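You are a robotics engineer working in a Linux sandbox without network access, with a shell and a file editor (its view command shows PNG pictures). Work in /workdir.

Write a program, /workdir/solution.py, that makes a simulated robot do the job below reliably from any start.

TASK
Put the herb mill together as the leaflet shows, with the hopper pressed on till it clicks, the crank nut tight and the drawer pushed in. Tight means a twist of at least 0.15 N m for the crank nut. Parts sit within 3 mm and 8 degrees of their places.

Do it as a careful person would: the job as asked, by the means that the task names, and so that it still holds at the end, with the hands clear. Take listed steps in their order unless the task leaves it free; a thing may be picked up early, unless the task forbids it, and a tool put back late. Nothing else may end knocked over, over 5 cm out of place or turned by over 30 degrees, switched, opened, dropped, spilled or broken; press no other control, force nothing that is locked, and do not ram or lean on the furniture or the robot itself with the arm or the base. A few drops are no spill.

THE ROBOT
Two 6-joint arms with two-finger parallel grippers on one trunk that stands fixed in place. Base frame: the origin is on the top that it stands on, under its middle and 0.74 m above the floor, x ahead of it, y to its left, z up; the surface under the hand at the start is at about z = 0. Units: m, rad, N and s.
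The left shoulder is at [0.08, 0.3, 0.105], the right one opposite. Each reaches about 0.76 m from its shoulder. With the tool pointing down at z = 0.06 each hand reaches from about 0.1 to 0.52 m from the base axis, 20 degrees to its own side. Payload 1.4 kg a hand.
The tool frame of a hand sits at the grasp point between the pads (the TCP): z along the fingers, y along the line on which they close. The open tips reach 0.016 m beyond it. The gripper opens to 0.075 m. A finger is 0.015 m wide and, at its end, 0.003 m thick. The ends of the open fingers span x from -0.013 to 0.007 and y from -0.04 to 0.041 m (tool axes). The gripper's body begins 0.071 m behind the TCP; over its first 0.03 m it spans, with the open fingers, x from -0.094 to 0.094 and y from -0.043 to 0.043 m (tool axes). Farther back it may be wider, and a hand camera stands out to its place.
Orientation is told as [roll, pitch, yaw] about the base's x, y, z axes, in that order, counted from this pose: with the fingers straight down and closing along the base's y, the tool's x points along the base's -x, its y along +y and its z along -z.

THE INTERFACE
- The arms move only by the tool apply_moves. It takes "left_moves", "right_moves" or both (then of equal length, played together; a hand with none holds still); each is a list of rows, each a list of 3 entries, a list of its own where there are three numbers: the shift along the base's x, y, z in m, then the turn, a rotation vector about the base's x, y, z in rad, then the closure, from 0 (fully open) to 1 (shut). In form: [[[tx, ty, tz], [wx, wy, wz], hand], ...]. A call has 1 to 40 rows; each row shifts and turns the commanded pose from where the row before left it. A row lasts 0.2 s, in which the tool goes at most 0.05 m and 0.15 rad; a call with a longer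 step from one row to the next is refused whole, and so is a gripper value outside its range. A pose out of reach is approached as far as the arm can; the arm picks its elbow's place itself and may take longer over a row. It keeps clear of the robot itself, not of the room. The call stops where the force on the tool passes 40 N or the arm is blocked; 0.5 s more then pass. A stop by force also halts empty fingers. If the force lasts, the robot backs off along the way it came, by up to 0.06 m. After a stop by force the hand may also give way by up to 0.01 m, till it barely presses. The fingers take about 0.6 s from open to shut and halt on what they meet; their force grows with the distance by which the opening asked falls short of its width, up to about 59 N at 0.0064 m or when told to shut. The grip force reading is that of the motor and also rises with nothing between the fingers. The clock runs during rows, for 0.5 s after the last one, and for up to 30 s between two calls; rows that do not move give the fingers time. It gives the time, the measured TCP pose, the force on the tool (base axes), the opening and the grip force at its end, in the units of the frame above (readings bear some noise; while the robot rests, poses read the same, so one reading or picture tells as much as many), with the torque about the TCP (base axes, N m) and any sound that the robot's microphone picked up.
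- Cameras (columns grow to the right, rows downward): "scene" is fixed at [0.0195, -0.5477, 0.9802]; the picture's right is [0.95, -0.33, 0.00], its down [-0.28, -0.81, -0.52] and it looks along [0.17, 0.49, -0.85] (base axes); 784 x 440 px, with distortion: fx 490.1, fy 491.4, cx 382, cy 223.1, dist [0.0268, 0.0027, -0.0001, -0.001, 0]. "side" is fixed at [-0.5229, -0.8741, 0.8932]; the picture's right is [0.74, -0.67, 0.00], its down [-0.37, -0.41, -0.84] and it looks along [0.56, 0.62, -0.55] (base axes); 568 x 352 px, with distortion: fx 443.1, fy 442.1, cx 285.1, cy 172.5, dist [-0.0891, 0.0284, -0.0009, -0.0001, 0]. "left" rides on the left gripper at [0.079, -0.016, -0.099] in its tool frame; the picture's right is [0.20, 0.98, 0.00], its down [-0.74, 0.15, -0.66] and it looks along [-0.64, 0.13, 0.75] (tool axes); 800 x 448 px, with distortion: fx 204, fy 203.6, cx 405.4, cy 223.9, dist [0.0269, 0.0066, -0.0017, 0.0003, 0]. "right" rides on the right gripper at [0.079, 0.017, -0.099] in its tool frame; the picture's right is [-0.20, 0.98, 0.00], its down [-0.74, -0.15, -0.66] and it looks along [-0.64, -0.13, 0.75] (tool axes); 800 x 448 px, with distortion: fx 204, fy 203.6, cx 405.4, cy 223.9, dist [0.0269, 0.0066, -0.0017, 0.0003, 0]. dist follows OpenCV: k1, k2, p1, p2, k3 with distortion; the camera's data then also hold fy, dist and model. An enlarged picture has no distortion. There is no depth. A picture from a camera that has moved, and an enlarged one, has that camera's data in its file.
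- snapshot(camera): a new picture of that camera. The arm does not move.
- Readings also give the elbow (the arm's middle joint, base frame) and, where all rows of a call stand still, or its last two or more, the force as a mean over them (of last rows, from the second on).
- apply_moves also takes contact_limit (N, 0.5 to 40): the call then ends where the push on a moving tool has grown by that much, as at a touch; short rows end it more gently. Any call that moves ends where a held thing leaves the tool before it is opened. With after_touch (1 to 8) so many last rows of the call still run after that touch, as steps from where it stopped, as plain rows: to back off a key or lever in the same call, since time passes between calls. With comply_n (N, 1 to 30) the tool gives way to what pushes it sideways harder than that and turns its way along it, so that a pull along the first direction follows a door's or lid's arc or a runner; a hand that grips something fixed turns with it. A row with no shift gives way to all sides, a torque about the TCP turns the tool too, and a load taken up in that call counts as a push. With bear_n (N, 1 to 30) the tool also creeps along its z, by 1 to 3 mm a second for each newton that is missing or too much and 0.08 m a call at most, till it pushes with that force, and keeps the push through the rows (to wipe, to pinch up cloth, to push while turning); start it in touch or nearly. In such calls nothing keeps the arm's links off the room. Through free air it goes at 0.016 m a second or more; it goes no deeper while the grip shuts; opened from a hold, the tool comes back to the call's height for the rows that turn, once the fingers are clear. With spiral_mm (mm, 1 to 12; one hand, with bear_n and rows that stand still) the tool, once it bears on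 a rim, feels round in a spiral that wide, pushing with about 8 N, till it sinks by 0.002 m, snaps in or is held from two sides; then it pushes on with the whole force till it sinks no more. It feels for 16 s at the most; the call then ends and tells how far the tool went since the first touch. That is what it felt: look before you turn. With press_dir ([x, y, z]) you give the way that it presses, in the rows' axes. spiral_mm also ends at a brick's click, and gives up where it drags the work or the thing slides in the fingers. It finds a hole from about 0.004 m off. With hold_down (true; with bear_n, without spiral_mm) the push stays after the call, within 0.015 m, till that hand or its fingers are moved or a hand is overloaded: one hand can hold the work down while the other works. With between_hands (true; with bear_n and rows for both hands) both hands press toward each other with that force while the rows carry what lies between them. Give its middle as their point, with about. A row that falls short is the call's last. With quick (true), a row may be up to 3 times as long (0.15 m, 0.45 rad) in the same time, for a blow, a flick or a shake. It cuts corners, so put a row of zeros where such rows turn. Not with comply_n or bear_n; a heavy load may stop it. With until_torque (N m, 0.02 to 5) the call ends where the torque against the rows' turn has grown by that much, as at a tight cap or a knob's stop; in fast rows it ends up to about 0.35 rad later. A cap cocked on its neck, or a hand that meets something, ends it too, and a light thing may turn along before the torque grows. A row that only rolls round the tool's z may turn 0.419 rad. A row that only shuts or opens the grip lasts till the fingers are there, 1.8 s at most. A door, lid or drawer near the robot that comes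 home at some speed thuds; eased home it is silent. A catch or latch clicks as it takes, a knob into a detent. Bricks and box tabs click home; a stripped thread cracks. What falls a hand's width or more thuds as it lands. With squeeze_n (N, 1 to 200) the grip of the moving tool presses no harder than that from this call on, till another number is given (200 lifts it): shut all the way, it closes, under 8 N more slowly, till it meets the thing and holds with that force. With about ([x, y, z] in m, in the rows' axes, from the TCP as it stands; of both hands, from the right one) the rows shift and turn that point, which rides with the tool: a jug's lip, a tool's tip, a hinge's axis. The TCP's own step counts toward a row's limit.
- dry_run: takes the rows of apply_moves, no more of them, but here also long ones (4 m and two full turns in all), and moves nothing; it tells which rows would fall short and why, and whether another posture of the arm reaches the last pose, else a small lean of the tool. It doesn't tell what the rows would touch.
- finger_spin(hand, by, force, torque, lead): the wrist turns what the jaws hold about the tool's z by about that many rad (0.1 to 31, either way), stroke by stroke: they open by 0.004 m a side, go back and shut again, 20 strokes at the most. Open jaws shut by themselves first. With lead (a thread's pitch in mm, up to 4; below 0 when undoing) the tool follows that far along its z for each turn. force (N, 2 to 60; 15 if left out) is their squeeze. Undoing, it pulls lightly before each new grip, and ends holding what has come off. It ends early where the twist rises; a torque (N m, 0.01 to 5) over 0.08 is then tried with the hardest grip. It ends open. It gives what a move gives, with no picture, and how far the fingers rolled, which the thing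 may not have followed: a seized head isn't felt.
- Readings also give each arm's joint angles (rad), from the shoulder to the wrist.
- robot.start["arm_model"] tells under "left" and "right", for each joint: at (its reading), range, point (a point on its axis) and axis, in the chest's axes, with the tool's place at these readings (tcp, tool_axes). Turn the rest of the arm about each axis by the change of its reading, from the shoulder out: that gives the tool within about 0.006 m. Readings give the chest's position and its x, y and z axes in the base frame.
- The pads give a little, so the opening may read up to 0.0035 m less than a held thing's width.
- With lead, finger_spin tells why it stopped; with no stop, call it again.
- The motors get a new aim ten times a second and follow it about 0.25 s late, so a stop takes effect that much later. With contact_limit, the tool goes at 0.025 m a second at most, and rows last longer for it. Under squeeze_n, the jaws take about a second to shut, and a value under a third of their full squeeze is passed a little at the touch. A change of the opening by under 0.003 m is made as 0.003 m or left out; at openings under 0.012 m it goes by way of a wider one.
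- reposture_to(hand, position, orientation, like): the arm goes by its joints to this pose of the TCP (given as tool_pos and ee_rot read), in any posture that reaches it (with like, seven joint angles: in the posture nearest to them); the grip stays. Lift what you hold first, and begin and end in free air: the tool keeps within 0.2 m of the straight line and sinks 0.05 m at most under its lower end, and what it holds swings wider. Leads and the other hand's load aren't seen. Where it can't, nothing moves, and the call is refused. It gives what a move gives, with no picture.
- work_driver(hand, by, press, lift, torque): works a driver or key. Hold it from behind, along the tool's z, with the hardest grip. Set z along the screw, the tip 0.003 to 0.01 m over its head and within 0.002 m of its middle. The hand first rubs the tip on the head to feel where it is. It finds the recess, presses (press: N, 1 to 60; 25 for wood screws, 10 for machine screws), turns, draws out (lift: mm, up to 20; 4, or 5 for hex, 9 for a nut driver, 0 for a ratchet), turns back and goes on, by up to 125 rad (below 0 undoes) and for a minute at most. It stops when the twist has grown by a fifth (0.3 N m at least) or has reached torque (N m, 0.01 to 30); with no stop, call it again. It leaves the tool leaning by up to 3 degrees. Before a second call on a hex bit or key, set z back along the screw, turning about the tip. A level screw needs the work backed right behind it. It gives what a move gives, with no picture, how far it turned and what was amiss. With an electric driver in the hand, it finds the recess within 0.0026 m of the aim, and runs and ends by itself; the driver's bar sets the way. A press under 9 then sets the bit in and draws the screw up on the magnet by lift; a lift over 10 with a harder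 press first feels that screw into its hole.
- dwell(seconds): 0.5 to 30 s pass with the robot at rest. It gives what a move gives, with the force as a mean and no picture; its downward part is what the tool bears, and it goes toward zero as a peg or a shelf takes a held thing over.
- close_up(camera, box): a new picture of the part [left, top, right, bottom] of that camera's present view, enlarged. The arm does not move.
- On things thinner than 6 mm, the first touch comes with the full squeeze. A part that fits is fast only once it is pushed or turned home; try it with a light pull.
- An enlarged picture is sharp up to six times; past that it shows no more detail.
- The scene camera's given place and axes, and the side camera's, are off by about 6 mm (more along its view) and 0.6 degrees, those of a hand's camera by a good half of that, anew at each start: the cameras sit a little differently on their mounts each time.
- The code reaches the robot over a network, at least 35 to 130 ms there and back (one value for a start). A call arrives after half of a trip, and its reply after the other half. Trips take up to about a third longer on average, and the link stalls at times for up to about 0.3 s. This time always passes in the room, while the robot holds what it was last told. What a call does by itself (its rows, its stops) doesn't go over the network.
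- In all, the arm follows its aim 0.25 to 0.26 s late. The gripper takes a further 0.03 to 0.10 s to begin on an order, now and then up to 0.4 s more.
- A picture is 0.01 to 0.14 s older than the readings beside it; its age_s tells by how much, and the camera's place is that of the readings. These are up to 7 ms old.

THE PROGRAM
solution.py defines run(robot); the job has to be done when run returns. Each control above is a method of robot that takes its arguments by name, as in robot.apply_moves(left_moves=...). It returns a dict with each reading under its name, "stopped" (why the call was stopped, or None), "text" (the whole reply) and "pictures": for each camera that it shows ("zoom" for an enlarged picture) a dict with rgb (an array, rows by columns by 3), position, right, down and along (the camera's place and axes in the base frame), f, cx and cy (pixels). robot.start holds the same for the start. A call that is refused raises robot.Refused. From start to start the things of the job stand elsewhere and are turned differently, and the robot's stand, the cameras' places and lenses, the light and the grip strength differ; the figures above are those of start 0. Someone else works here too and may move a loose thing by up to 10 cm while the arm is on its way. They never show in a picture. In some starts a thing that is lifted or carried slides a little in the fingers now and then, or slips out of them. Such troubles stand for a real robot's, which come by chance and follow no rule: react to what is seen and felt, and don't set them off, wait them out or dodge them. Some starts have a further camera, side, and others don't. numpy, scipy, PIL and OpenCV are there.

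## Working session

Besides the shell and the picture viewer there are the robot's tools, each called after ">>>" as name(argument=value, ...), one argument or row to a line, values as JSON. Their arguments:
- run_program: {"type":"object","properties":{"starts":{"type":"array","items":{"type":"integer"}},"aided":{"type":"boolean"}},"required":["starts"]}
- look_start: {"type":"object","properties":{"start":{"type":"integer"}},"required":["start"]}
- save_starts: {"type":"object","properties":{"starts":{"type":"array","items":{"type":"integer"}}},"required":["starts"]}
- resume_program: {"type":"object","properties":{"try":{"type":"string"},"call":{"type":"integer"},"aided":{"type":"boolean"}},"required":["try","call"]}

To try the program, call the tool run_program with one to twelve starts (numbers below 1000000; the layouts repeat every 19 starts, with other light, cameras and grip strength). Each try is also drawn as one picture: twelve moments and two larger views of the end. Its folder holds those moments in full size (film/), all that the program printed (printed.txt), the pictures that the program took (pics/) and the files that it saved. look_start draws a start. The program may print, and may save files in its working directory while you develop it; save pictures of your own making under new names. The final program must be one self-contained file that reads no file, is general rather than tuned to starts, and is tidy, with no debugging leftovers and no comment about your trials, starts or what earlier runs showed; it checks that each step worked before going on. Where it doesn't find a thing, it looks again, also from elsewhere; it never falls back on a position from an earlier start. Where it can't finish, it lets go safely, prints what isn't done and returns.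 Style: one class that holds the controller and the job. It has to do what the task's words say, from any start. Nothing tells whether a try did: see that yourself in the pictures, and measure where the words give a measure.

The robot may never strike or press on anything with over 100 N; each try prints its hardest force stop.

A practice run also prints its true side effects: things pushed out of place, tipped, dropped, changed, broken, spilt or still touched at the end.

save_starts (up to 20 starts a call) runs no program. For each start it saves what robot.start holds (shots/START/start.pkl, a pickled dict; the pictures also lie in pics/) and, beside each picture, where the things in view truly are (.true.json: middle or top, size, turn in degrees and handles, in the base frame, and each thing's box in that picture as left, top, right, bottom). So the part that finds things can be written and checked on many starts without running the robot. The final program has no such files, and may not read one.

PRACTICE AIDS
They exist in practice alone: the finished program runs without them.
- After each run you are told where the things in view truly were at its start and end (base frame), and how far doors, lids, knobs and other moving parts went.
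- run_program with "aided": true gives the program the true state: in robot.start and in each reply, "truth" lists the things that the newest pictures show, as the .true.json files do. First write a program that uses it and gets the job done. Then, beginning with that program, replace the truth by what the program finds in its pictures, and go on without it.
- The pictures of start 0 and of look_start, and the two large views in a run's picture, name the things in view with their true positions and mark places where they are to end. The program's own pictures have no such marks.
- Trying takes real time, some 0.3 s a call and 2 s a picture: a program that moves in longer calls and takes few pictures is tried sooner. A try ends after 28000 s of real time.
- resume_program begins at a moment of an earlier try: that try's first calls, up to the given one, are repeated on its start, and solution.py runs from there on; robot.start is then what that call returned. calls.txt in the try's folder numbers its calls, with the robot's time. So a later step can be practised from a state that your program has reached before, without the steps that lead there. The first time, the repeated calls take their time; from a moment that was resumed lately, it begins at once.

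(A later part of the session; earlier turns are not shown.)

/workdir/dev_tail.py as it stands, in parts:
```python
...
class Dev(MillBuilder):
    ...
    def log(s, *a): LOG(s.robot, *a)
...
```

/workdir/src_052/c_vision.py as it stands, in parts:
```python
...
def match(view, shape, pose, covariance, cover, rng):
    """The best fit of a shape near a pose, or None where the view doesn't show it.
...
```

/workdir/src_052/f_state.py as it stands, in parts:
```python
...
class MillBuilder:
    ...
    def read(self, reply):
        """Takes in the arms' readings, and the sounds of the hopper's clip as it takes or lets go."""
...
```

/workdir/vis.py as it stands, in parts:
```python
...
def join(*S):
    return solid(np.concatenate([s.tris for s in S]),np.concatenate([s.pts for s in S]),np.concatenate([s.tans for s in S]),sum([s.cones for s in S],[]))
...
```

View /workdir/v/a.png

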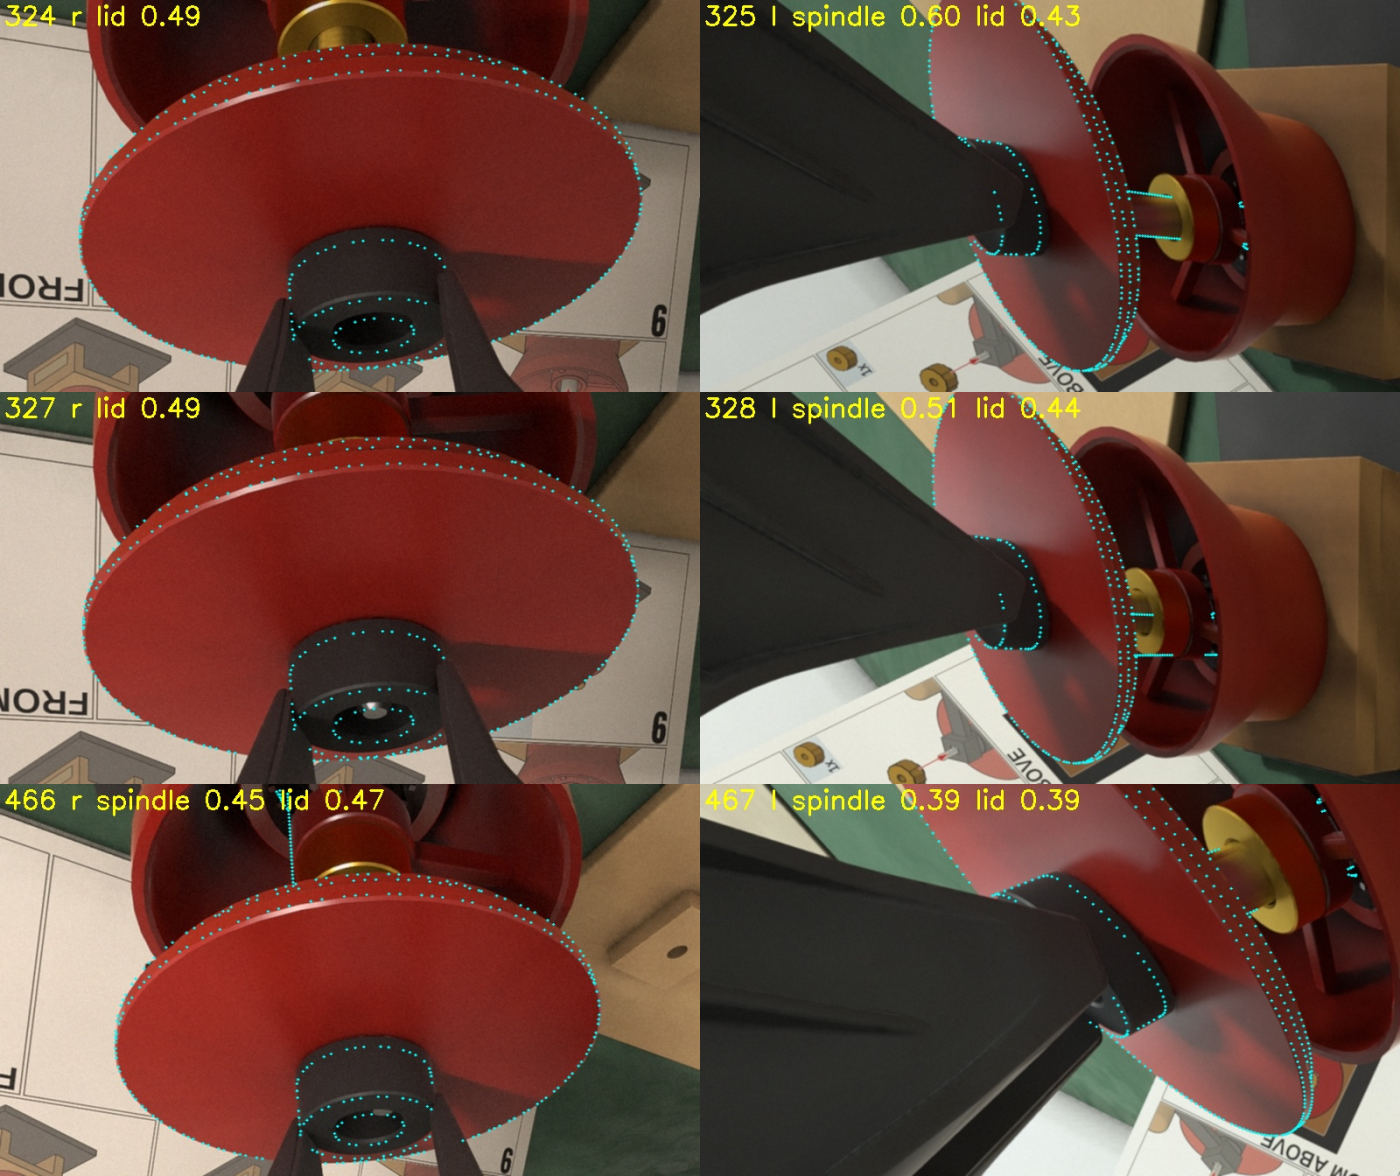

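```bash
cd /workdir; cat > t_wide.py <<'E'
import glob,re,sys,collections
import numpy as np
for run in sys.argv[1:]:
  for f in sorted(glob.glob(f'runs/{run}_start*/log.txt')):
    L=open(f).read().split('\n'); tag=f.split('/')[1][:3]+'_'+f.split('start')[1].split('/')[0]; step=''; last=None
    for i,l in enumerate(L):
        if 'STEP' in l: step=l.split('STEP')[1].strip()
        m=re.match(r'\s*(\d+)\s+[\d.]+\s+match (\w+) (\w+) score ([\d.]+) sur (\d+) n (\d+) d \[(.*?)\]',l)
        if m:
            cur=(m[1],m[2],m[3]); mer=float(m[4])-.003*float(m[5])
            if last and last[0]==cur and last[1]<.36 and mer>max(.36,last[1]+.1):
                print(m[3],'|',step,'|',tag,m[1],m[2],'%.2f n%s -> %.2f n%s'%(last[1],last[2],mer,m[6]),' '.join(m[7].split()[:3]))
            last=(cur,mer,m[6])
        else: last=None
E
python3 t_wide.py 050 052 | sort
```

```text
base | fit bush | 050_122 277 left 0.33 n116 -> 0.43 n116 1.6 -3.8 -1.7
base | fit bush | 050_124 349 left 0.24 n88 -> 0.44 n87 1. -3.6 -1.6
base | fit bush | 050_126 334 left 0.18 n123 -> 0.58 n123 4.6 -4. -3.
base | fit bush | 050_128 344 left 0.12 n103 -> 0.47 n100 0.1 -4.3 -1.3
base | fit bush | 050_130 373 left 0.33 n105 -> 0.59 n101 0.8 -3.2 -1.8
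base | fit bush | 050_131 296 left 0.36 n97 -> 0.62 n99 1.5 -3.5 -1.
base | fit bush | 052_137 290 left 0.10 n103 -> 0.49 n103 2.2 -4.1 -0.7
base | fit bush | 052_138 359 left 0.30 n74 -> 0.49 n74 -0.3 -4. -0.5
base | fit bush | 052_138 360 right 0.32 n94 -> 0.49 n85 2.7 4.7 -0.7
base | fit bush | 052_143 331 left 0.26 n91 -> 0.52 n90 0.2 -3.6 -0.9
base | fit crank | 052_144 438 left 0.35 n89 -> 0.58 n102 -0.6 3.4 -2.9
base | fit hopper | 050_124 260 left 0.29 n105 -> 0.41 n99 0.2 -2.6 -1.1
base | fit hopper | 052_134 278 left 0.34 n72 -> 0.50 n63 0.8 -4. -1.6
base | fit hopper | 052_138 227 left 0.34 n105 -> 0.46 n99 1.1 -1. 0.2
bush | fit bush | 050_126 274 left 0.07 n148 -> 0.43 n154 -7.6 -1.6 4.2
bush | fit bush | 050_129 327 right 0.36 n186 -> 0.52 n168 0.8 2.9 -2.2
bush | fit bush | 050_130 316 left 0.32 n211 -> 0.50 n205 1. -1.7 1.2
bush | fit bush | 052_138 344 left 0.33 n103 -> 0.61 n144 -1.2 1. 3.8
crank | tighten_nut | 050_121 494 left 0.30 n209 -> 0.45 n246 -0.7 -2.2 1.1
crank | tighten_nut | 050_121 500 left 0.24 n201 -> 0.38 n289 -0. 0. -0.1
crank | tighten_nut | 050_121 500 left 0.33 n289 -> 0.74 n121 0.2 0.3 -0.8
crank | tighten_nut | 050_121 643 left 0.15 n66 -> 0.36 n187 -1.3 0.3 -1.2
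crank | tighten_nut | 050_121 643 left 0.33 n174 -> 0.46 n94 -0.7 0.5 -1.1
crank | tighten_nut | 050_121 643 left 0.35 n241 -> 0.68 n235 0.8 1. -1.3
crank | tighten_nut | 050_121 649 left 0.11 n263 -> 0.47 n125 -3.4 0.3 -0.1
crank | tighten_nut | 050_121 657 left 0.29 n265 -> 0.65 n257 0.2 1.5 -0.6
crank | tighten_nut | 050_121 663 left 0.32 n99 -> 0.65 n239 -0.1 0.8 -0.4
crank | tighten_nut | 050_122 565 right 0.32 n259 -> 0.67 n236 -1.3 2.6 -0.6
crank | tighten_nut | 050_122 574 right 0.21 n279 -> 0.52 n272 -0.1 -1.7 0.2
crank | tighten_nut | 050_122 574 right 0.22 n272 -> 0.40 n159 -0.5 0.2 0.4
crank | tighten_nut | 050_122 574 right 0.22 n281 -> 0.39 n290 0.2 -1.3 0.2
crank | tighten_nut | 050_122 581 right 0.30 n264 -> 0.65 n310 -2.6 0.5 -0.3
crank | tighten_nut | 050_122 587 right 0.31 n304 -> 0.42 n94 1.2 -1.1 -0.1
crank | tighten_nut | 050_123 545 right 0.30 n234 -> 0.73 n252 0.1 2.3 -0.2
crank | tighten_nut | 050_123 545 right 0.31 n247 -> 0.75 n253 0.1 2.2 -0.2
crank | tighten_nut | 050_123 698 right 0.24 n328 -> 0.36 n101 1.1 -0.9 -1.6
crank | tighten_nut | 050_123 698 right 0.31 n236 -> 0.70 n257 -1.4 1.4 -1.1
crank | tighten_nut | 050_123 704 right 0.07 n184 -> 0.54 n213 0.4 -3.1 -0.4
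crank | tighten_nut | 050_123 704 right 0.26 n90 -> 0.37 n99 -0.6 -0.3 -0.8
crank | tighten_nut | 050_123 704 right 0.33 n121 -> 0.50 n180 3.3 -1.6 -0.1
crank | tighten_nut | 050_123 713 right 0.19 n236 -> 0.52 n81 -0.5 -0.2 -1.1
crank | tighten_nut | 050_123 713 right 0.26 n74 -> 0.42 n110 -1.2 -0.2 -1.7
crank | tighten_nut | 050_123 713 right 0.28 n76 -> 0.67 n228 -1.8 -0.1 -0.7
crank | tighten_nut | 050_123 719 right 0.30 n237 -> 0.46 n138 -1.6 0.2 -1.8
crank | tighten_nut | 050_123 719 right 0.35 n196 -> 0.59 n294 -0.4 -0.3 -0.4
crank | tighten_nut | 050_124 503 left 0.18 n234 -> 0.51 n107 0.4 0.8 0.6
crank | tighten_nut | 050_124 509 left 0.25 n230 -> 0.46 n251 -0.3 -0.7 -0.3
crank | tighten_nut | 050_124 509 left 0.32 n256 -> 0.71 n235 0.7 -0.6 -0.4
crank | tighten_nut | 050_124 516 left 0.27 n154 -> 0.39 n325 -1.2 -0.7 0.5
crank | tighten_nut | 050_124 516 left 0.28 n230 -> 0.66 n251 1.1 -1. -0.2
crank | tighten_nut | 050_124 659 left 0.29 n259 -> 0.63 n252 2.2 -0.1 -1.3
crank | tighten_nut | 050_124 665 left 0.10 n110 -> 0.59 n320 -3. 0.8 0.1
crank | tighten_nut | 050_124 665 left 0.21 n220 -> 0.60 n320 -2.7 0.9 -0.
crank | tighten_nut | 050_125 484 left 0.12 n64 -> 0.37 n302 0.3 -0.2 1.
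crank | tighten_nut | 050_125 484 left 0.36 n98 -> 0.67 n141 0.7 0.4 0.6
crank | tighten_nut | 050_125 490 left 0.30 n222 -> 0.57 n98 -0.3 1.5 1.4
crank | tighten_nut | 050_125 490 left 0.31 n238 -> 0.46 n158 -0.9 -0.7 0.8
crank | tighten_nut | 050_125 490 left 0.34 n226 -> 0.69 n252 1.3 -0.5 0.6
crank | tighten_nut | 050_125 639 left 0.32 n227 -> 0.64 n254 1.4 0.6 -0.7
crank | tighten_nut | 050_125 646 left 0.20 n292 -> 0.48 n259 0.8 -1.6 -0.
crank | tighten_nut | 050_126 543 right 0.26 n323 -> 0.39 n315 0.2 -1.8 0.7
crank | tighten_nut | 050_126 543 right 0.30 n262 -> 0.41 n321 -0.4 -0.2 0.6
crank | tighten_nut | 050_126 550 right 0.22 n327 -> 0.38 n325 1.6 -0.1 -0.2
crank | tighten_nut | 050_126 694 right 0.15 n64 -> 0.41 n220 -0. 0.3 -1.1
crank | tighten_nut | 050_126 694 right 0.23 n219 -> 0.38 n102 3. -1.7 -1.6
crank | tighten_nut | 050_126 700 right 0.23 n87 -> 0.42 n261 0.8 0.6 -0.3
crank | tighten_nut | 050_127 507 left 0.18 n308 -> 0.62 n295 0.6 0.1 -1.1
crank | tighten_nut | 050_127 513 left 0.12 n305 -> 0.45 n298 0.6 -0.4 0.4
crank | tighten_nut | 050_127 513 left 0.24 n261 -> 0.40 n216 1. -0.6 0.3
crank | tighten_nut | 050_127 513 left 0.24 n306 -> 0.54 n306 -0.2 -0.7 0.9
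crank | tighten_nut | 050_127 738 left 0.13 n260 -> 0.43 n256 -1.4 -1. -0.
crank | tighten_nut | 050_127 744 left 0.11 n258 -> 0.49 n164 -1.3 0.4 0.6
crank | tighten_nut | 050_127 744 left 0.21 n254 -> 0.48 n179 -1.3 0.6 0.5
crank | tighten_nut | 050_127 744 left 0.32 n126 -> 0.48 n110 0.7 0.9 -0.8
crank | tighten_nut | 050_127 750 left 0.16 n276 -> 0.66 n276 -0.9 0.8 -0.5
crank | tighten_nut | 050_127 750 left 0.23 n156 -> 0.37 n222 0.1 1.6 -1.
crank | tighten_nut | 050_127 750 left 0.23 n242 -> 0.64 n270 -1. 0.8 -0.4
crank | tighten_nut | 050_127 758 left 0.16 n279 -> 0.57 n239 1.5 1.4 -0.5
crank | tighten_nut | 050_127 758 left 0.27 n216 -> 0.57 n239 1.5 1.4 -0.5
crank | tighten_nut | 050_127 764 left 0.21 n195 -> 0.64 n173 1.9 -0.5 -1.
crank | tighten_nut | 050_127 764 left 0.26 n226 -> 0.65 n165 3. -0.5 -1.4
crank | tighten_nut | 050_127 770 left 0.13 n273 -> 0.52 n240 0.8 -1.4 -0.8
crank | tighten_nut | 050_127 770 left 0.24 n157 -> 0.43 n145 -0.2 -0.8 -0.1
crank | tighten_nut | 050_127 770 left 0.24 n215 -> 0.62 n246 0.4 -1.5 -0.3
crank | tighten_nut | 050_127 780 left 0.13 n280 -> 0.62 n247 -0. -0.8 -0.1
crank | tighten_nut | 050_127 780 left 0.30 n197 -> 0.51 n124 0. -0.5 -0.6
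crank | tighten_nut | 050_128 537 right 0.28 n321 -> 0.43 n325 0.5 -0.2 -0.1
crank | tighten_nut | 050_128 537 right 0.29 n290 -> 0.41 n161 1. -0.5 0.
crank | tighten_nut | 050_128 547 right 0.27 n255 -> 0.37 n323 0.1 -0.5 0.5
crank | tighten_nut | 050_128 554 right 0.20 n311 -> 0.40 n321 1.6 -0.9 0.4
crank | tighten_nut | 050_128 554 right 0.28 n246 -> 0.42 n323 2.5 0.4 0.3
crank | tighten_nut | 050_128 701 right 0.35 n237 -> 0.74 n278 -1.1 1.5 -1.5
crank | tighten_nut | 050_128 707 right 0.06 n255 -> 0.49 n100 1. -0.7 -0.2
crank | tighten_nut | 050_128 707 right 0.06 n289 -> 0.40 n86 1.1 -0.5 1.2
crank | tighten_nut | 050_128 716 right 0.21 n252 -> 0.68 n93 -1.5 0.6 -0.4
crank | tighten_nut | 050_128 716 right 0.26 n219 -> 0.70 n248 -1.7 0.8 -0.5
crank | tighten_nut | 050_128 722 right 0.19 n307 -> 0.37 n304 -0. 1.6 -0.1
crank | tighten_nut | 050_128 722 right 0.22 n236 -> 0.77 n204 -0.6 1.6 -0.1
crank | tighten_nut | 050_128 722 right 0.29 n252 -> 0.80 n197 -0.5 1.6 -0.1
crank | tighten_nut | 050_128 729 right 0.22 n239 -> 0.37 n303 0.5 0.6 0.1
crank | tighten_nut | 050_128 735 right 0.30 n236 -> 0.76 n251 0.2 0.7 -0.1
crank | tighten_nut | 050_129 666 right 0.23 n299 -> 0.48 n320 -0.3 1.1 0.1
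crank | tighten_nut | 050_129 672 right 0.26 n313 -> 0.39 n196 2.1 0.1 0.2
crank | tighten_nut | 050_129 672 right 0.27 n324 -> 0.61 n298 0.6 0.1 0.4
crank | tighten_nut | 050_129 679 right 0.20 n259 -> 0.52 n313 1.2 0.5 0.
crank | tighten_nut | 050_129 679 right 0.31 n294 -> 0.59 n307 1.2 3.1 -0.2
crank | tighten_nut | 050_129 687 right 0.30 n261 -> 0.54 n319 0.4 1.6 -0.1
crank | tighten_nut | 050_129 840 right 0.20 n262 -> 0.59 n255 -1. 1.9 -1.2
crank | tighten_nut | 050_129 848 right 0.07 n304 -> 0.44 n173 0.9 0.3 -0.4
crank | tighten_nut | 050_129 848 right 0.11 n254 -> 0.42 n176 0.7 0.5 -0.1
crank | tighten_nut | 050_129 855 right 0.12 n100 -> 0.58 n242 -1.3 -0.4 -0.6
crank | tighten_nut | 050_129 855 right 0.16 n174 -> 0.39 n100 0.1 -0.2 -0.8
crank | tighten_nut | 050_129 855 right 0.29 n295 -> 0.56 n243 -1.1 -0.7 -0.5
crank | tighten_nut | 050_129 862 right 0.17 n265 -> 0.51 n218 -2.5 1. -0.7
crank | tighten_nut | 050_129 862 right 0.30 n88 -> 0.51 n218 -2.5 1. -0.7
crank | tighten_nut | 050_130 569 right 0.26 n258 -> 0.56 n318 0.5 0.1 0.
crank | tighten_nut | 050_130 575 right 0.26 n257 -> 0.67 n125 -1.5 2.2 0.8
crank | tighten_nut | 050_130 575 right 0.26 n261 -> 0.44 n174 -0.2 -0.4 1.
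crank | tighten_nut | 050_130 582 right 0.35 n304 -> 0.72 n319 1. 1.3 0.1
crank | tighten_nut | 050_130 718 right 0.32 n240 -> 0.67 n235 -1.3 1.3 -1.
crank | tighten_nut | 050_130 724 right 0.35 n238 -> 0.65 n234 -0.4 -0.1 0.
crank | tighten_nut | 050_131 471 right 0.24 n115 -> 0.37 n259 -0.1 -1.3 -1.3
crank | tighten_nut | 050_131 477 right 0.16 n255 -> 0.52 n323 -1.1 -0.5 -0.1
crank | tighten_nut | 050_131 477 right 0.21 n299 -> 0.36 n251 -1.1 0.2 -0.
crank | tighten_nut | 050_131 477 right 0.22 n310 -> 0.55 n319 -1.3 -0.4 -0.1
crank | tighten_nut | 050_131 483 right 0.25 n320 -> 0.38 n320 -1.4 -2.4 0.
crank | tighten_nut | 050_131 483 right 0.33 n264 -> 0.78 n312 -1. -0.2 0.
crank | tighten_nut | 050_131 489 right 0.30 n238 -> 0.80 n253 0.5 0.8 -0.4
crank | tighten_nut | 050_131 489 right 0.34 n241 -> 0.76 n253 0.2 1.1 -0.4
crank | tighten_nut | 050_131 630 right 0.20 n224 -> 0.45 n102 1.8 -0.3 -1.3
crank | tighten_nut | 050_131 630 right 0.25 n75 -> 0.47 n262 -0.9 0.7 -0.8
crank | tighten_nut | 050_131 636 right 0.26 n145 -> 0.39 n216 -1.2 0.5 -0.6
crank | tighten_nut | 050_131 636 right 0.30 n315 -> 0.42 n119 3.5 -0.7 -1.2
crank | tighten_nut | 050_132 507 left 0.06 n84 -> 0.38 n272 -0.9 -0.7 -0.3
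crank | tighten_nut | 050_132 507 left 0.24 n278 -> 0.46 n156 2. -0.8 1.3
crank | tighten_nut | 050_132 513 left 0.21 n262 -> 0.39 n220 -2.1 1.5 -1.
crank | tighten_nut | 050_132 513 left 0.28 n194 -> 0.74 n258 -0.1 0. -0.5
crank | tighten_nut | 050_132 519 left 0.23 n321 -> 0.41 n296 -0.2 0.3 -0.1
crank | tighten_nut | 050_132 662 left 0.16 n128 -> 0.37 n313 -1. 1. -0.5
crank | tighten_nut | 050_132 662 left 0.27 n238 -> 0.66 n253 0.5 0.5 -0.7
crank | tighten_nut | 050_132 668 left 0.20 n254 -> 0.50 n205 -1. -0.2 -0.5
crank | tighten_nut | 050_132 668 left 0.32 n253 -> 0.51 n206 -1.2 -0.3 -0.4
crank | tighten_nut | 050_132 676 left 0.14 n123 -> 0.68 n318 -1.9 -0.6 -0.3
crank | tighten_nut | 050_132 682 left 0.25 n238 -> 0.37 n289 -1.6 0.5 -0.5
crank | tighten_nut | 052_133 637 right 0.28 n254 -> 0.47 n203 -0.4 -1.8 0.3
crank | tighten_nut | 052_133 643 right 0.24 n326 -> 0.37 n296 3.9 -1. 0.9
crank | tighten_nut | 052_133 643 right 0.29 n138 -> 0.43 n321 2. 0. 1.
crank | tighten_nut | 052_133 643 right 0.31 n229 -> 0.69 n258 2.5 1. 0.8
crank | tighten_nut | 052_133 772 right 0.17 n183 -> 0.41 n110 1. -0.5 -1.3
crank | tighten_nut | 052_133 772 right 0.35 n240 -> 0.69 n235 0.3 2.1 -0.7
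crank | tighten_nut | 052_133 782 right 0.22 n196 -> 0.59 n329 0.6 -2.3 0.4
crank | tighten_nut | 052_133 782 right 0.26 n289 -> 0.51 n331 0.6 -2.2 0.4
crank | tighten_nut | 052_134 549 left 0.22 n236 -> 0.36 n235 -0.4 0.1 -0.5
crank | tighten_nut | 052_134 549 left 0.35 n302 -> 0.49 n115 -1.8 -1.4 0.
crank | tighten_nut | 052_134 555 left 0.25 n325 -> 0.50 n322 1.5 2.7 -1.1
crank | tighten_nut | 052_134 555 left 0.27 n320 -> 0.63 n330 -1.1 2.5 -0.8
crank | tighten_nut | 052_134 555 left 0.33 n302 -> 0.44 n239 -1.2 2.3 -0.6
crank | tighten_nut | 052_134 562 left 0.29 n266 -> 0.42 n307 0.6 2.9 0.3
crank | tighten_nut | 052_134 568 left 0.19 n320 -> 0.39 n323 0.8 0.7 -0.
crank | tighten_nut | 052_134 710 left 0.36 n235 -> 0.53 n256 0.4 1.4 -1.3
crank | tighten_nut | 052_134 717 left 0.25 n208 -> 0.46 n261 0.4 -0.1 -0.6
crank | tighten_nut | 052_135 507 right 0.22 n299 -> 0.52 n104 0.9 1.1 0.2
crank | tighten_nut | 052_135 507 right 0.34 n252 -> 0.48 n257 1.1 1.3 -0.1
crank | tighten_nut | 052_135 514 right 0.26 n264 -> 0.71 n106 -0.5 2.9 0.6
crank | tighten_nut | 052_135 514 right 0.28 n258 -> 0.71 n106 -0.5 2.9 0.6
crank | tighten_nut | 052_135 658 right 0.14 n215 -> 0.43 n109 3.6 -0.4 -0.5
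crank | tighten_nut | 052_136 554 left 0.25 n289 -> 0.58 n273 0.5 -0.2 -0.7
crank | tighten_nut | 052_136 560 left 0.19 n302 -> 0.50 n303 -0.6 1. -0.
crank | tighten_nut | 052_136 560 left 0.31 n303 -> 0.47 n303 -0.1 0.8 -0.5
crank | tighten_nut | 052_136 742 left 0.07 n255 -> 0.40 n281 -1.8 0.5 -0.6
crank | tighten_nut | 052_136 749 left 0.12 n263 -> 0.40 n268 0.3 1. -1.3
crank | tighten_nut | 052_136 749 left 0.17 n260 -> 0.46 n269 0.1 1.2 -1.2
crank | tighten_nut | 052_136 756 left 0.12 n272 -> 0.62 n256 -0.3 1.5 -0.5
crank | tighten_nut | 052_136 756 left 0.22 n203 -> 0.60 n256 -0.3 1.4 -0.5
crank | tighten_nut | 052_136 762 left 0.14 n255 -> 0.60 n150 -0.3 0.1 0.6
crank | tighten_nut | 052_136 762 left 0.35 n147 -> 0.60 n150 -0.3 0.1 0.7
crank | tighten_nut | 052_136 768 left 0.15 n262 -> 0.46 n222 1.4 0.2 -0.7
crank | tighten_nut | 052_137 458 left 0.31 n310 -> 0.65 n92 1.3 -0.6 -0.
crank | tighten_nut | 052_137 465 left 0.29 n319 -> 0.45 n298 0.9 0.4 -0.5
crank | tighten_nut | 052_137 611 left 0.24 n306 -> 0.46 n253 1. 0.8 -1.2
crank | tighten_nut | 052_137 621 left 0.12 n125 -> 0.46 n322 -1.8 0. -0.3
crank | tighten_nut | 052_137 621 left 0.29 n311 -> 0.54 n323 -3.2 -0.2 -0.2
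crank | tighten_nut | 052_137 629 left 0.10 n80 -> 0.61 n289 -2.7 2. -0.3
crank | tighten_nut | 052_137 629 left 0.26 n283 -> 0.42 n114 -0.8 -1.2 -0.
crank | tighten_nut | 052_137 636 left 0.21 n251 -> 0.53 n107 0.8 -1.2 -0.3
crank | tighten_nut | 052_137 636 left 0.22 n307 -> 0.52 n85 1. -1.3 -0.9
crank | tighten_nut | 052_137 642 left 0.24 n265 -> 0.43 n226 -0.6 -0. -0.2
crank | tighten_nut | 052_137 648 left 0.30 n310 -> 0.64 n225 1.8 0.4 -0.2
crank | tighten_nut | 052_138 547 left 0.20 n280 -> 0.54 n223 -0.4 -1.2 0.5
crank | tighten_nut | 052_138 547 left 0.24 n319 -> 0.46 n114 -0.5 2.6 1.9
crank | tighten_nut | 052_138 553 left 0.28 n173 -> 0.72 n276 -0.3 -0.3 0.3
crank | tighten_nut | 052_138 553 left 0.32 n110 -> 0.52 n159 -1.2 -1. 0.5
crank | tighten_nut | 052_138 559 left 0.30 n265 -> 0.40 n319 0. -2. 1.
crank | tighten_nut | 052_138 559 left 0.34 n298 -> 0.48 n311 0.4 -1.2 1.
crank | tighten_nut | 052_138 684 left 0.36 n305 -> 0.58 n300 0.6 -0.4 -0.7
crank | tighten_nut | 052_138 692 left 0.13 n262 -> 0.60 n277 -1. -0.4 -0.3
crank | tighten_nut | 052_138 692 left 0.22 n241 -> 0.41 n146 -0.7 -2. -0.1
crank | tighten_nut | 052_138 692 left 0.25 n270 -> 0.60 n277 -1. -0.4 -0.3
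crank | tighten_nut | 052_138 698 left 0.19 n191 -> 0.61 n258 -0.9 0.4 -0.5
crank | tighten_nut | 052_138 698 left 0.26 n104 -> 0.46 n111 -1.4 0.2 -0.3
crank | tighten_nut | 052_138 698 left 0.30 n322 -> 0.59 n258 -1. 0.3 -0.5
crank | tighten_nut | 052_138 705 left 0.20 n264 -> 0.43 n96 -0.8 0.7 -0.2
crank | tighten_nut | 052_139 483 left 0.22 n280 -> 0.42 n96 -2.8 -1.7 0.5
crank | tighten_nut | 052_139 489 left 0.19 n129 -> 0.40 n326 -0.7 1.9 0.9
crank | tighten_nut | 052_139 489 left 0.31 n242 -> 0.67 n252 -1.4 1.1 0.4
crank | tighten_nut | 052_139 496 left 0.27 n264 -> 0.42 n325 -1.4 -0.8 0.5
crank | tighten_nut | 052_139 643 left 0.17 n120 -> 0.40 n311 0.1 0.9 -0.
crank | tighten_nut | 052_139 643 left 0.26 n289 -> 0.40 n293 -0.2 -0.8 -0.1
crank | tighten_nut | 052_140 526 left 0.18 n175 -> 0.38 n326 -0.9 -0.7 -0.1
crank | tighten_nut | 052_140 526 left 0.28 n267 -> 0.70 n316 -1.1 -0.8 -0.4
crank | tighten_nut | 052_140 649 left 0.27 n238 -> 0.41 n236 -0.7 3.9 -1.2
crank | tighten_nut | 052_140 656 left 0.13 n263 -> 0.43 n177 -3.2 0.1 -0.4
crank | tighten_nut | 052_140 656 left 0.15 n249 -> 0.49 n177 -2.7 0.2 -0.4
crank | tighten_nut | 052_140 662 left 0.21 n250 -> 0.60 n312 -1.5 1.5 -0.7
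crank | tighten_nut | 052_140 662 left 0.33 n290 -> 0.43 n164 -4. 0.5 -0.7
crank | tighten_nut | 052_140 662 left 0.35 n261 -> 0.57 n312 -1.7 1.4 -0.7
crank | tighten_nut | 052_141 473 left 0.33 n314 -> 0.44 n194 -0.4 -1.3 -0.2
crank | tighten_nut | 052_141 611 left 0.25 n316 -> 0.43 n252 0.7 -0.1 -1.
crank | tighten_nut | 052_141 617 left 0.24 n246 -> 0.61 n326 -3. -1. -0.1
crank | tighten_nut | 052_141 617 left 0.34 n249 -> 0.61 n326 -3. -1. -0.1
crank | tighten_nut | 052_141 626 left 0.13 n265 -> 0.56 n92 -1. -2.6 -1.4
crank | tighten_nut | 052_141 626 left 0.21 n135 -> 0.59 n316 -2.2 1.2 -0.3
crank | tighten_nut | 052_141 632 left 0.24 n109 -> 0.41 n88 -0.9 -2.9 -0.6
crank | tighten_nut | 052_141 632 left 0.35 n253 -> 0.64 n291 -1.3 0.4 -0.1
crank | tighten_nut | 052_142 468 left 0.14 n279 -> 0.58 n306 -1.5 -1.1 1.
crank | tighten_nut | 052_142 468 left 0.16 n220 -> 0.37 n227 0.2 -0. -0.3
crank | tighten_nut | 052_142 474 left 0.27 n185 -> 0.65 n173 2.3 1.1 -0.6
crank | tighten_nut | 052_142 474 left 0.27 n295 -> 0.64 n180 2.7 1.4 -1.
crank | tighten_nut | 052_142 480 left 0.16 n299 -> 0.51 n274 2.5 -0.4 -0.9
crank | tighten_nut | 052_142 480 left 0.32 n235 -> 0.51 n156 2.3 -0.5 -0.9
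crank | tighten_nut | 052_142 631 left 0.13 n254 -> 0.49 n265 0.5 -0.9 -0.1
crank | tighten_nut | 052_142 639 left 0.21 n267 -> 0.37 n279 -0.8 -0.1 -0.
crank | tighten_nut | 052_142 645 left 0.17 n233 -> 0.49 n265 -1.6 0.7 -0.3
crank | tighten_nut | 052_143 514 left 0.27 n279 -> 0.53 n101 0.5 0.2 -0.3
crank | tighten_nut | 052_143 520 left 0.16 n89 -> 0.37 n323 0.3 2.1 -0.1
crank | tighten_nut | 052_143 520 left 0.26 n327 -> 0.38 n305 0.1 1.1 0.
crank | tighten_nut | 052_143 520 left 0.31 n237 -> 0.74 n175 0.1 1.2 -0.7
crank | tighten_nut | 052_143 526 left 0.28 n253 -> 0.68 n238 0.1 1.8 -1.1
crank | tighten_nut | 052_143 669 left 0.27 n143 -> 0.37 n253 -1.4 1.3 -1.
crank | tighten_nut | 052_143 669 left 0.35 n249 -> 0.51 n234 -1. 1. -1.
crank | tighten_nut | 052_143 676 left 0.19 n95 -> 0.64 n309 -2.3 0.8 0.1
crank | tighten_nut | 052_143 676 left 0.20 n202 -> 0.64 n307 -2.3 0.8 0.2
crank | tighten_nut | 052_143 676 left 0.33 n78 -> 0.46 n81 -3.3 -3.9 0.3
crank | tighten_nut | 052_144 489 left 0.29 n262 -> 0.40 n320 -0.6 0.3 0.7
crank | tighten_nut | 052_144 489 left 0.36 n121 -> 0.49 n143 0.5 -2.2 0.8
crank | tighten_nut | 052_144 495 left 0.36 n258 -> 0.54 n218 1.2 1.6 2.4
crank | tighten_nut | 052_144 639 left 0.25 n317 -> 0.39 n263 1. -1.3 0.3
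crank | tighten_nut | 052_144 645 left 0.14 n288 -> 0.43 n261 -0.3 1.1 0.4
hopper | fit bush | 052_133 279 left 0.28 n189 -> 0.55 n187 0.6 4.7 -0.7
hopper | fit bush | 052_134 345 left 0.21 n252 -> 0.44 n249 1.4 4.1 -1.9
hopper | fit hopper | 050_121 225 right 0.24 n330 -> 0.64 n346 -5.5 -0.2 3.6
hopper | fit hopper | 050_122 209 right 0.35 n395 -> 0.63 n398 0.7 -3.5 1.2
hopper | fit hopper | 050_124 252 right 0.30 n313 -> 0.56 n311 0.3 -2. 2.4
hopper | fit hopper | 050_124 255 right 0.28 n307 -> 0.57 n306 0.2 -1.1 2.
hopper | fit hopper | 050_124 279 left 0.31 n332 -> 0.48 n368 -4.9 7.5 -0.1
hopper | fit hopper | 050_128 232 right 0.34 n233 -> 0.46 n242 -1.1 -3.4 1.2
hopper | fit hopper | 050_128 238 right 0.30 n237 -> 0.43 n249 -1.2 -2.8 0.
hopper | fit hopper | 050_128 244 right 0.35 n231 -> 0.46 n239 -1.3 -2.1 0.2
hopper | fit hopper | 050_129 266 left 0.34 n364 -> 0.48 n363 -4.6 6.4 0.7
hopper | fit hopper | 050_132 209 right 0.32 n267 -> 0.55 n268 -0.3 -3.7 3.
hopper | fit hopper | 050_132 221 right 0.33 n255 -> 0.54 n258 1.3 -3.1 0.2
hopper | fit hopper | 050_132 224 right 0.27 n248 -> 0.54 n256 0.9 -2.7 0.1
hopper | fit hopper | 050_132 230 right 0.34 n254 -> 0.50 n260 0.4 -3.6 0.8
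hopper | fit hopper | 050_132 233 right 0.28 n246 -> 0.53 n254 0.7 -3.2 0.5
hopper | fit hopper | 050_132 236 right 0.31 n247 -> 0.49 n253 0.7 -3.3 1.1
hopper | fit hopper | 052_133 206 left 0.28 n285 -> 0.51 n289 0.9 3.6 1.1
hopper | fit hopper | 052_133 218 left 0.24 n280 -> 0.52 n280 0.7 4.4 1.9
hopper | fit hopper | 052_133 225 right 0.33 n363 -> 0.65 n364 -2.5 -3.6 -0.6
hopper | fit hopper | 052_134 292 right 0.36 n366 -> 0.52 n366 -4.9 3.4 3.6
hopper | fit hopper | 052_135 207 left 0.35 n330 -> 0.53 n366 -6.5 5. 1.1
hopper | fit hopper | 052_136 210 right 0.24 n268 -> 0.51 n278 0.6 -4.2 1.9
hopper | fit hopper | 052_136 216 right 0.33 n281 -> 0.54 n283 -1. -4.2 0.8
hopper | fit hopper | 052_138 216 right 0.36 n254 -> 0.54 n261 1. -2.9 2.1
hopper | fit hopper | 052_139 197 right 0.28 n323 -> 0.53 n324 2.4 -1.5 1.4
hopper | fit hopper | 052_139 215 right 0.30 n329 -> 0.49 n330 1.8 -3.4 0.8
hopper | fit hopper | 052_140 211 right 0.30 n268 -> 0.54 n273 -0.5 -3.1 3.1
hopper | fit hopper | 052_140 214 right 0.31 n254 -> 0.54 n260 0.2 -3.1 1.7
hopper | fit hopper | 052_140 220 right 0.30 n257 -> 0.54 n262 -0.2 -4.2 2.5
hopper | fit hopper | 052_140 226 right 0.33 n257 -> 0.51 n264 -0.1 -3. 1.4
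hopper | fit hopper | 052_140 233 right 0.24 n350 -> 0.60 n368 -4.4 0.8 3.7
hopper | fit hopper | 052_144 203 left 0.29 n229 -> 0.40 n225 -0.4 -0.3 1.2
hopper | fit hopper | 052_144 215 left 0.24 n235 -> 0.38 n252 1.1 2.5 0.1
hopper | fit hopper | 052_144 221 left 0.27 n233 -> 0.41 n244 1.1 2.7 0.1
hopper | fit hopper | 052_144 224 left 0.28 n230 -> 0.43 n241 1. 2.1 0.
hopper | fit hopper | 052_144 227 left 0.29 n356 -> 0.46 n368 -7.6 -1.1 -0.6
hopper | set_upright | 050_129 957 left 0.34 n55 -> 0.46 n80 -3.8 1.9 -0.4
hopper | set_upright | 052_140 1135 right 0.33 n222 -> 0.46 n220 -3.4 -0.7 3.3
hopper | set_upright | 052_140 842 right 0.30 n182 -> 0.44 n126 -4.1 4. 2.7
hopper | set_upright | 052_140 878 right 0.33 n214 -> 0.68 n101 1.6 -1.2 -0.9
hopper | set_upright | 052_141 717 left 0.25 n133 -> 0.40 n160 -5.8 0.9 0.9
hopper | set_upright | 052_143 791 right 0.25 n210 -> 0.39 n154 1.9 -0.1 1.
hopper | set_upright | 052_143 830 right 0.30 n209 -> 0.41 n208 4.1 -1.9 5.3
hopper | set_upright | 052_143 847 right 0.31 n217 -> 0.45 n214 -5.9 -1.5 2.4
lid | fit lid | 050_123 309 left 0.27 n266 -> 0.39 n213 4.1 -1. -3.9
lid | fit lid | 050_123 311 right 0.21 n290 -> 0.38 n286 -1.4 1.8 2.
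lid | fit lid | 050_124 369 left 0.27 n292 -> 0.38 n290 0.2 1.1 -2.3
lid | fit lid | 050_126 413 right 0.27 n273 -> 0.47 n276 -1.2 -1.5 0.3
lid | fit lid | 050_126 428 right 0.22 n268 -> 0.38 n279 0.5 -1. -0.8
lid | fit lid | 050_127 357 left 0.32 n235 -> 0.61 n232 2. 0.2 0.3
lid | fit lid | 050_129 381 left 0.26 n306 -> 0.38 n303 0.2 1.7 -2.4
lid | fit lid | 052_133 409 left 0.13 n263 -> 0.46 n274 -2.9 1. -2.7
lid | fit lid | 052_133 412 left 0.17 n263 -> 0.46 n269 -2.9 0.8 -1.9
lid | fit lid | 052_140 411 right 0.31 n252 -> 0.59 n261 0.2 -3.2 -0.3
nut | fit nut | 052_135 448 left 0.32 n151 -> 0.43 n136 2.9 -5.6 -3.8
nut | fit nut | 052_144 460 left 0.31 n151 -> 0.60 n145 1.5 -2.6 1.5
spindle | fit bush | 052_138 302 left 0.18 n95 -> 0.75 n111 0.7 -0.3 -0.1
spindle | fit crank | 052_137 404 left 0.29 n58 -> 0.69 n35 -0.1 -1.4 -0.6
spindle | fit crank | 052_138 484 left 0.34 n76 -> 0.72 n74 2.1 -3.7 -1.4
spindle | fit hopper | 052_135 185 left 0.34 n62 -> 0.55 n67 -2.3 0.5 1.2
spindle | fit lid | 052_133 328 left 0.33 n23 -> 0.50 n35 4.2 0.6 -1.5
spindle | fit lid | 052_133 385 left 0.20 n18 -> 0.37 n14 2.3 -0.9 -2.8
spindle | fit lid | 052_133 391 left 0.25 n20 -> 0.44 n30 1.3 0.2 -0.6
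spindle | fit lid | 052_133 466 right 0.17 n17 -> 0.44 n40 2.8 -4.5 -0.2
spindle | fit lid | 052_133 478 right 0.27 n126 -> 0.42 n129 -4.7 -0.2 3.7
spindle | fit lid | 052_133 506 left 0.20 n20 -> 0.38 n57 6.1 3. 0.8
spindle | fit lid | 052_133 508 right 0.31 n129 -> 0.51 n130 -5.8 2.8 -2.4
spindle | fit lid | 052_144 373 right 0.27 n32 -> 0.38 n27 -2.5 1.3 -2.
spindle | fit spindle | 050_122 128 left 0.29 n221 -> 0.54 n223 0.7 3.6 -2.1
spindle | fit spindle | 050_124 212 right 0.23 n275 -> 0.57 n274 -7.5 3.8 0.7
spindle | fit spindle | 050_127 129 right 0.20 n210 -> 0.42 n216 2.4 -1.4 -4.
spindle | fit spindle | 050_128 158 left 0.35 n338 -> 0.53 n348 -2.8 4.6 -1.7
spindle | fit spindle | 050_129 169 right 0.20 n205 -> 0.41 n211 1.5 -1.5 -4.8
spindle | fit spindle | 050_132 148 right 0.12 n208 -> 0.45 n230 2.3 -3. -3.8
spindle | fit spindle | 052_137 129 right 0.32 n259 -> 0.54 n258 2. -2.3 -4.5
spindle | fit spindle | 052_140 144 left 0.23 n204 -> 0.42 n210 0.6 3.2 -0.8
spindle | fit spindle | 052_141 135 left 0.23 n208 -> 0.65 n223 2.6 1.3 -3.8
spindle | fit spindle | 052_143 191 right 0.35 n281 -> 0.54 n275 -7.1 1.6 1.
```

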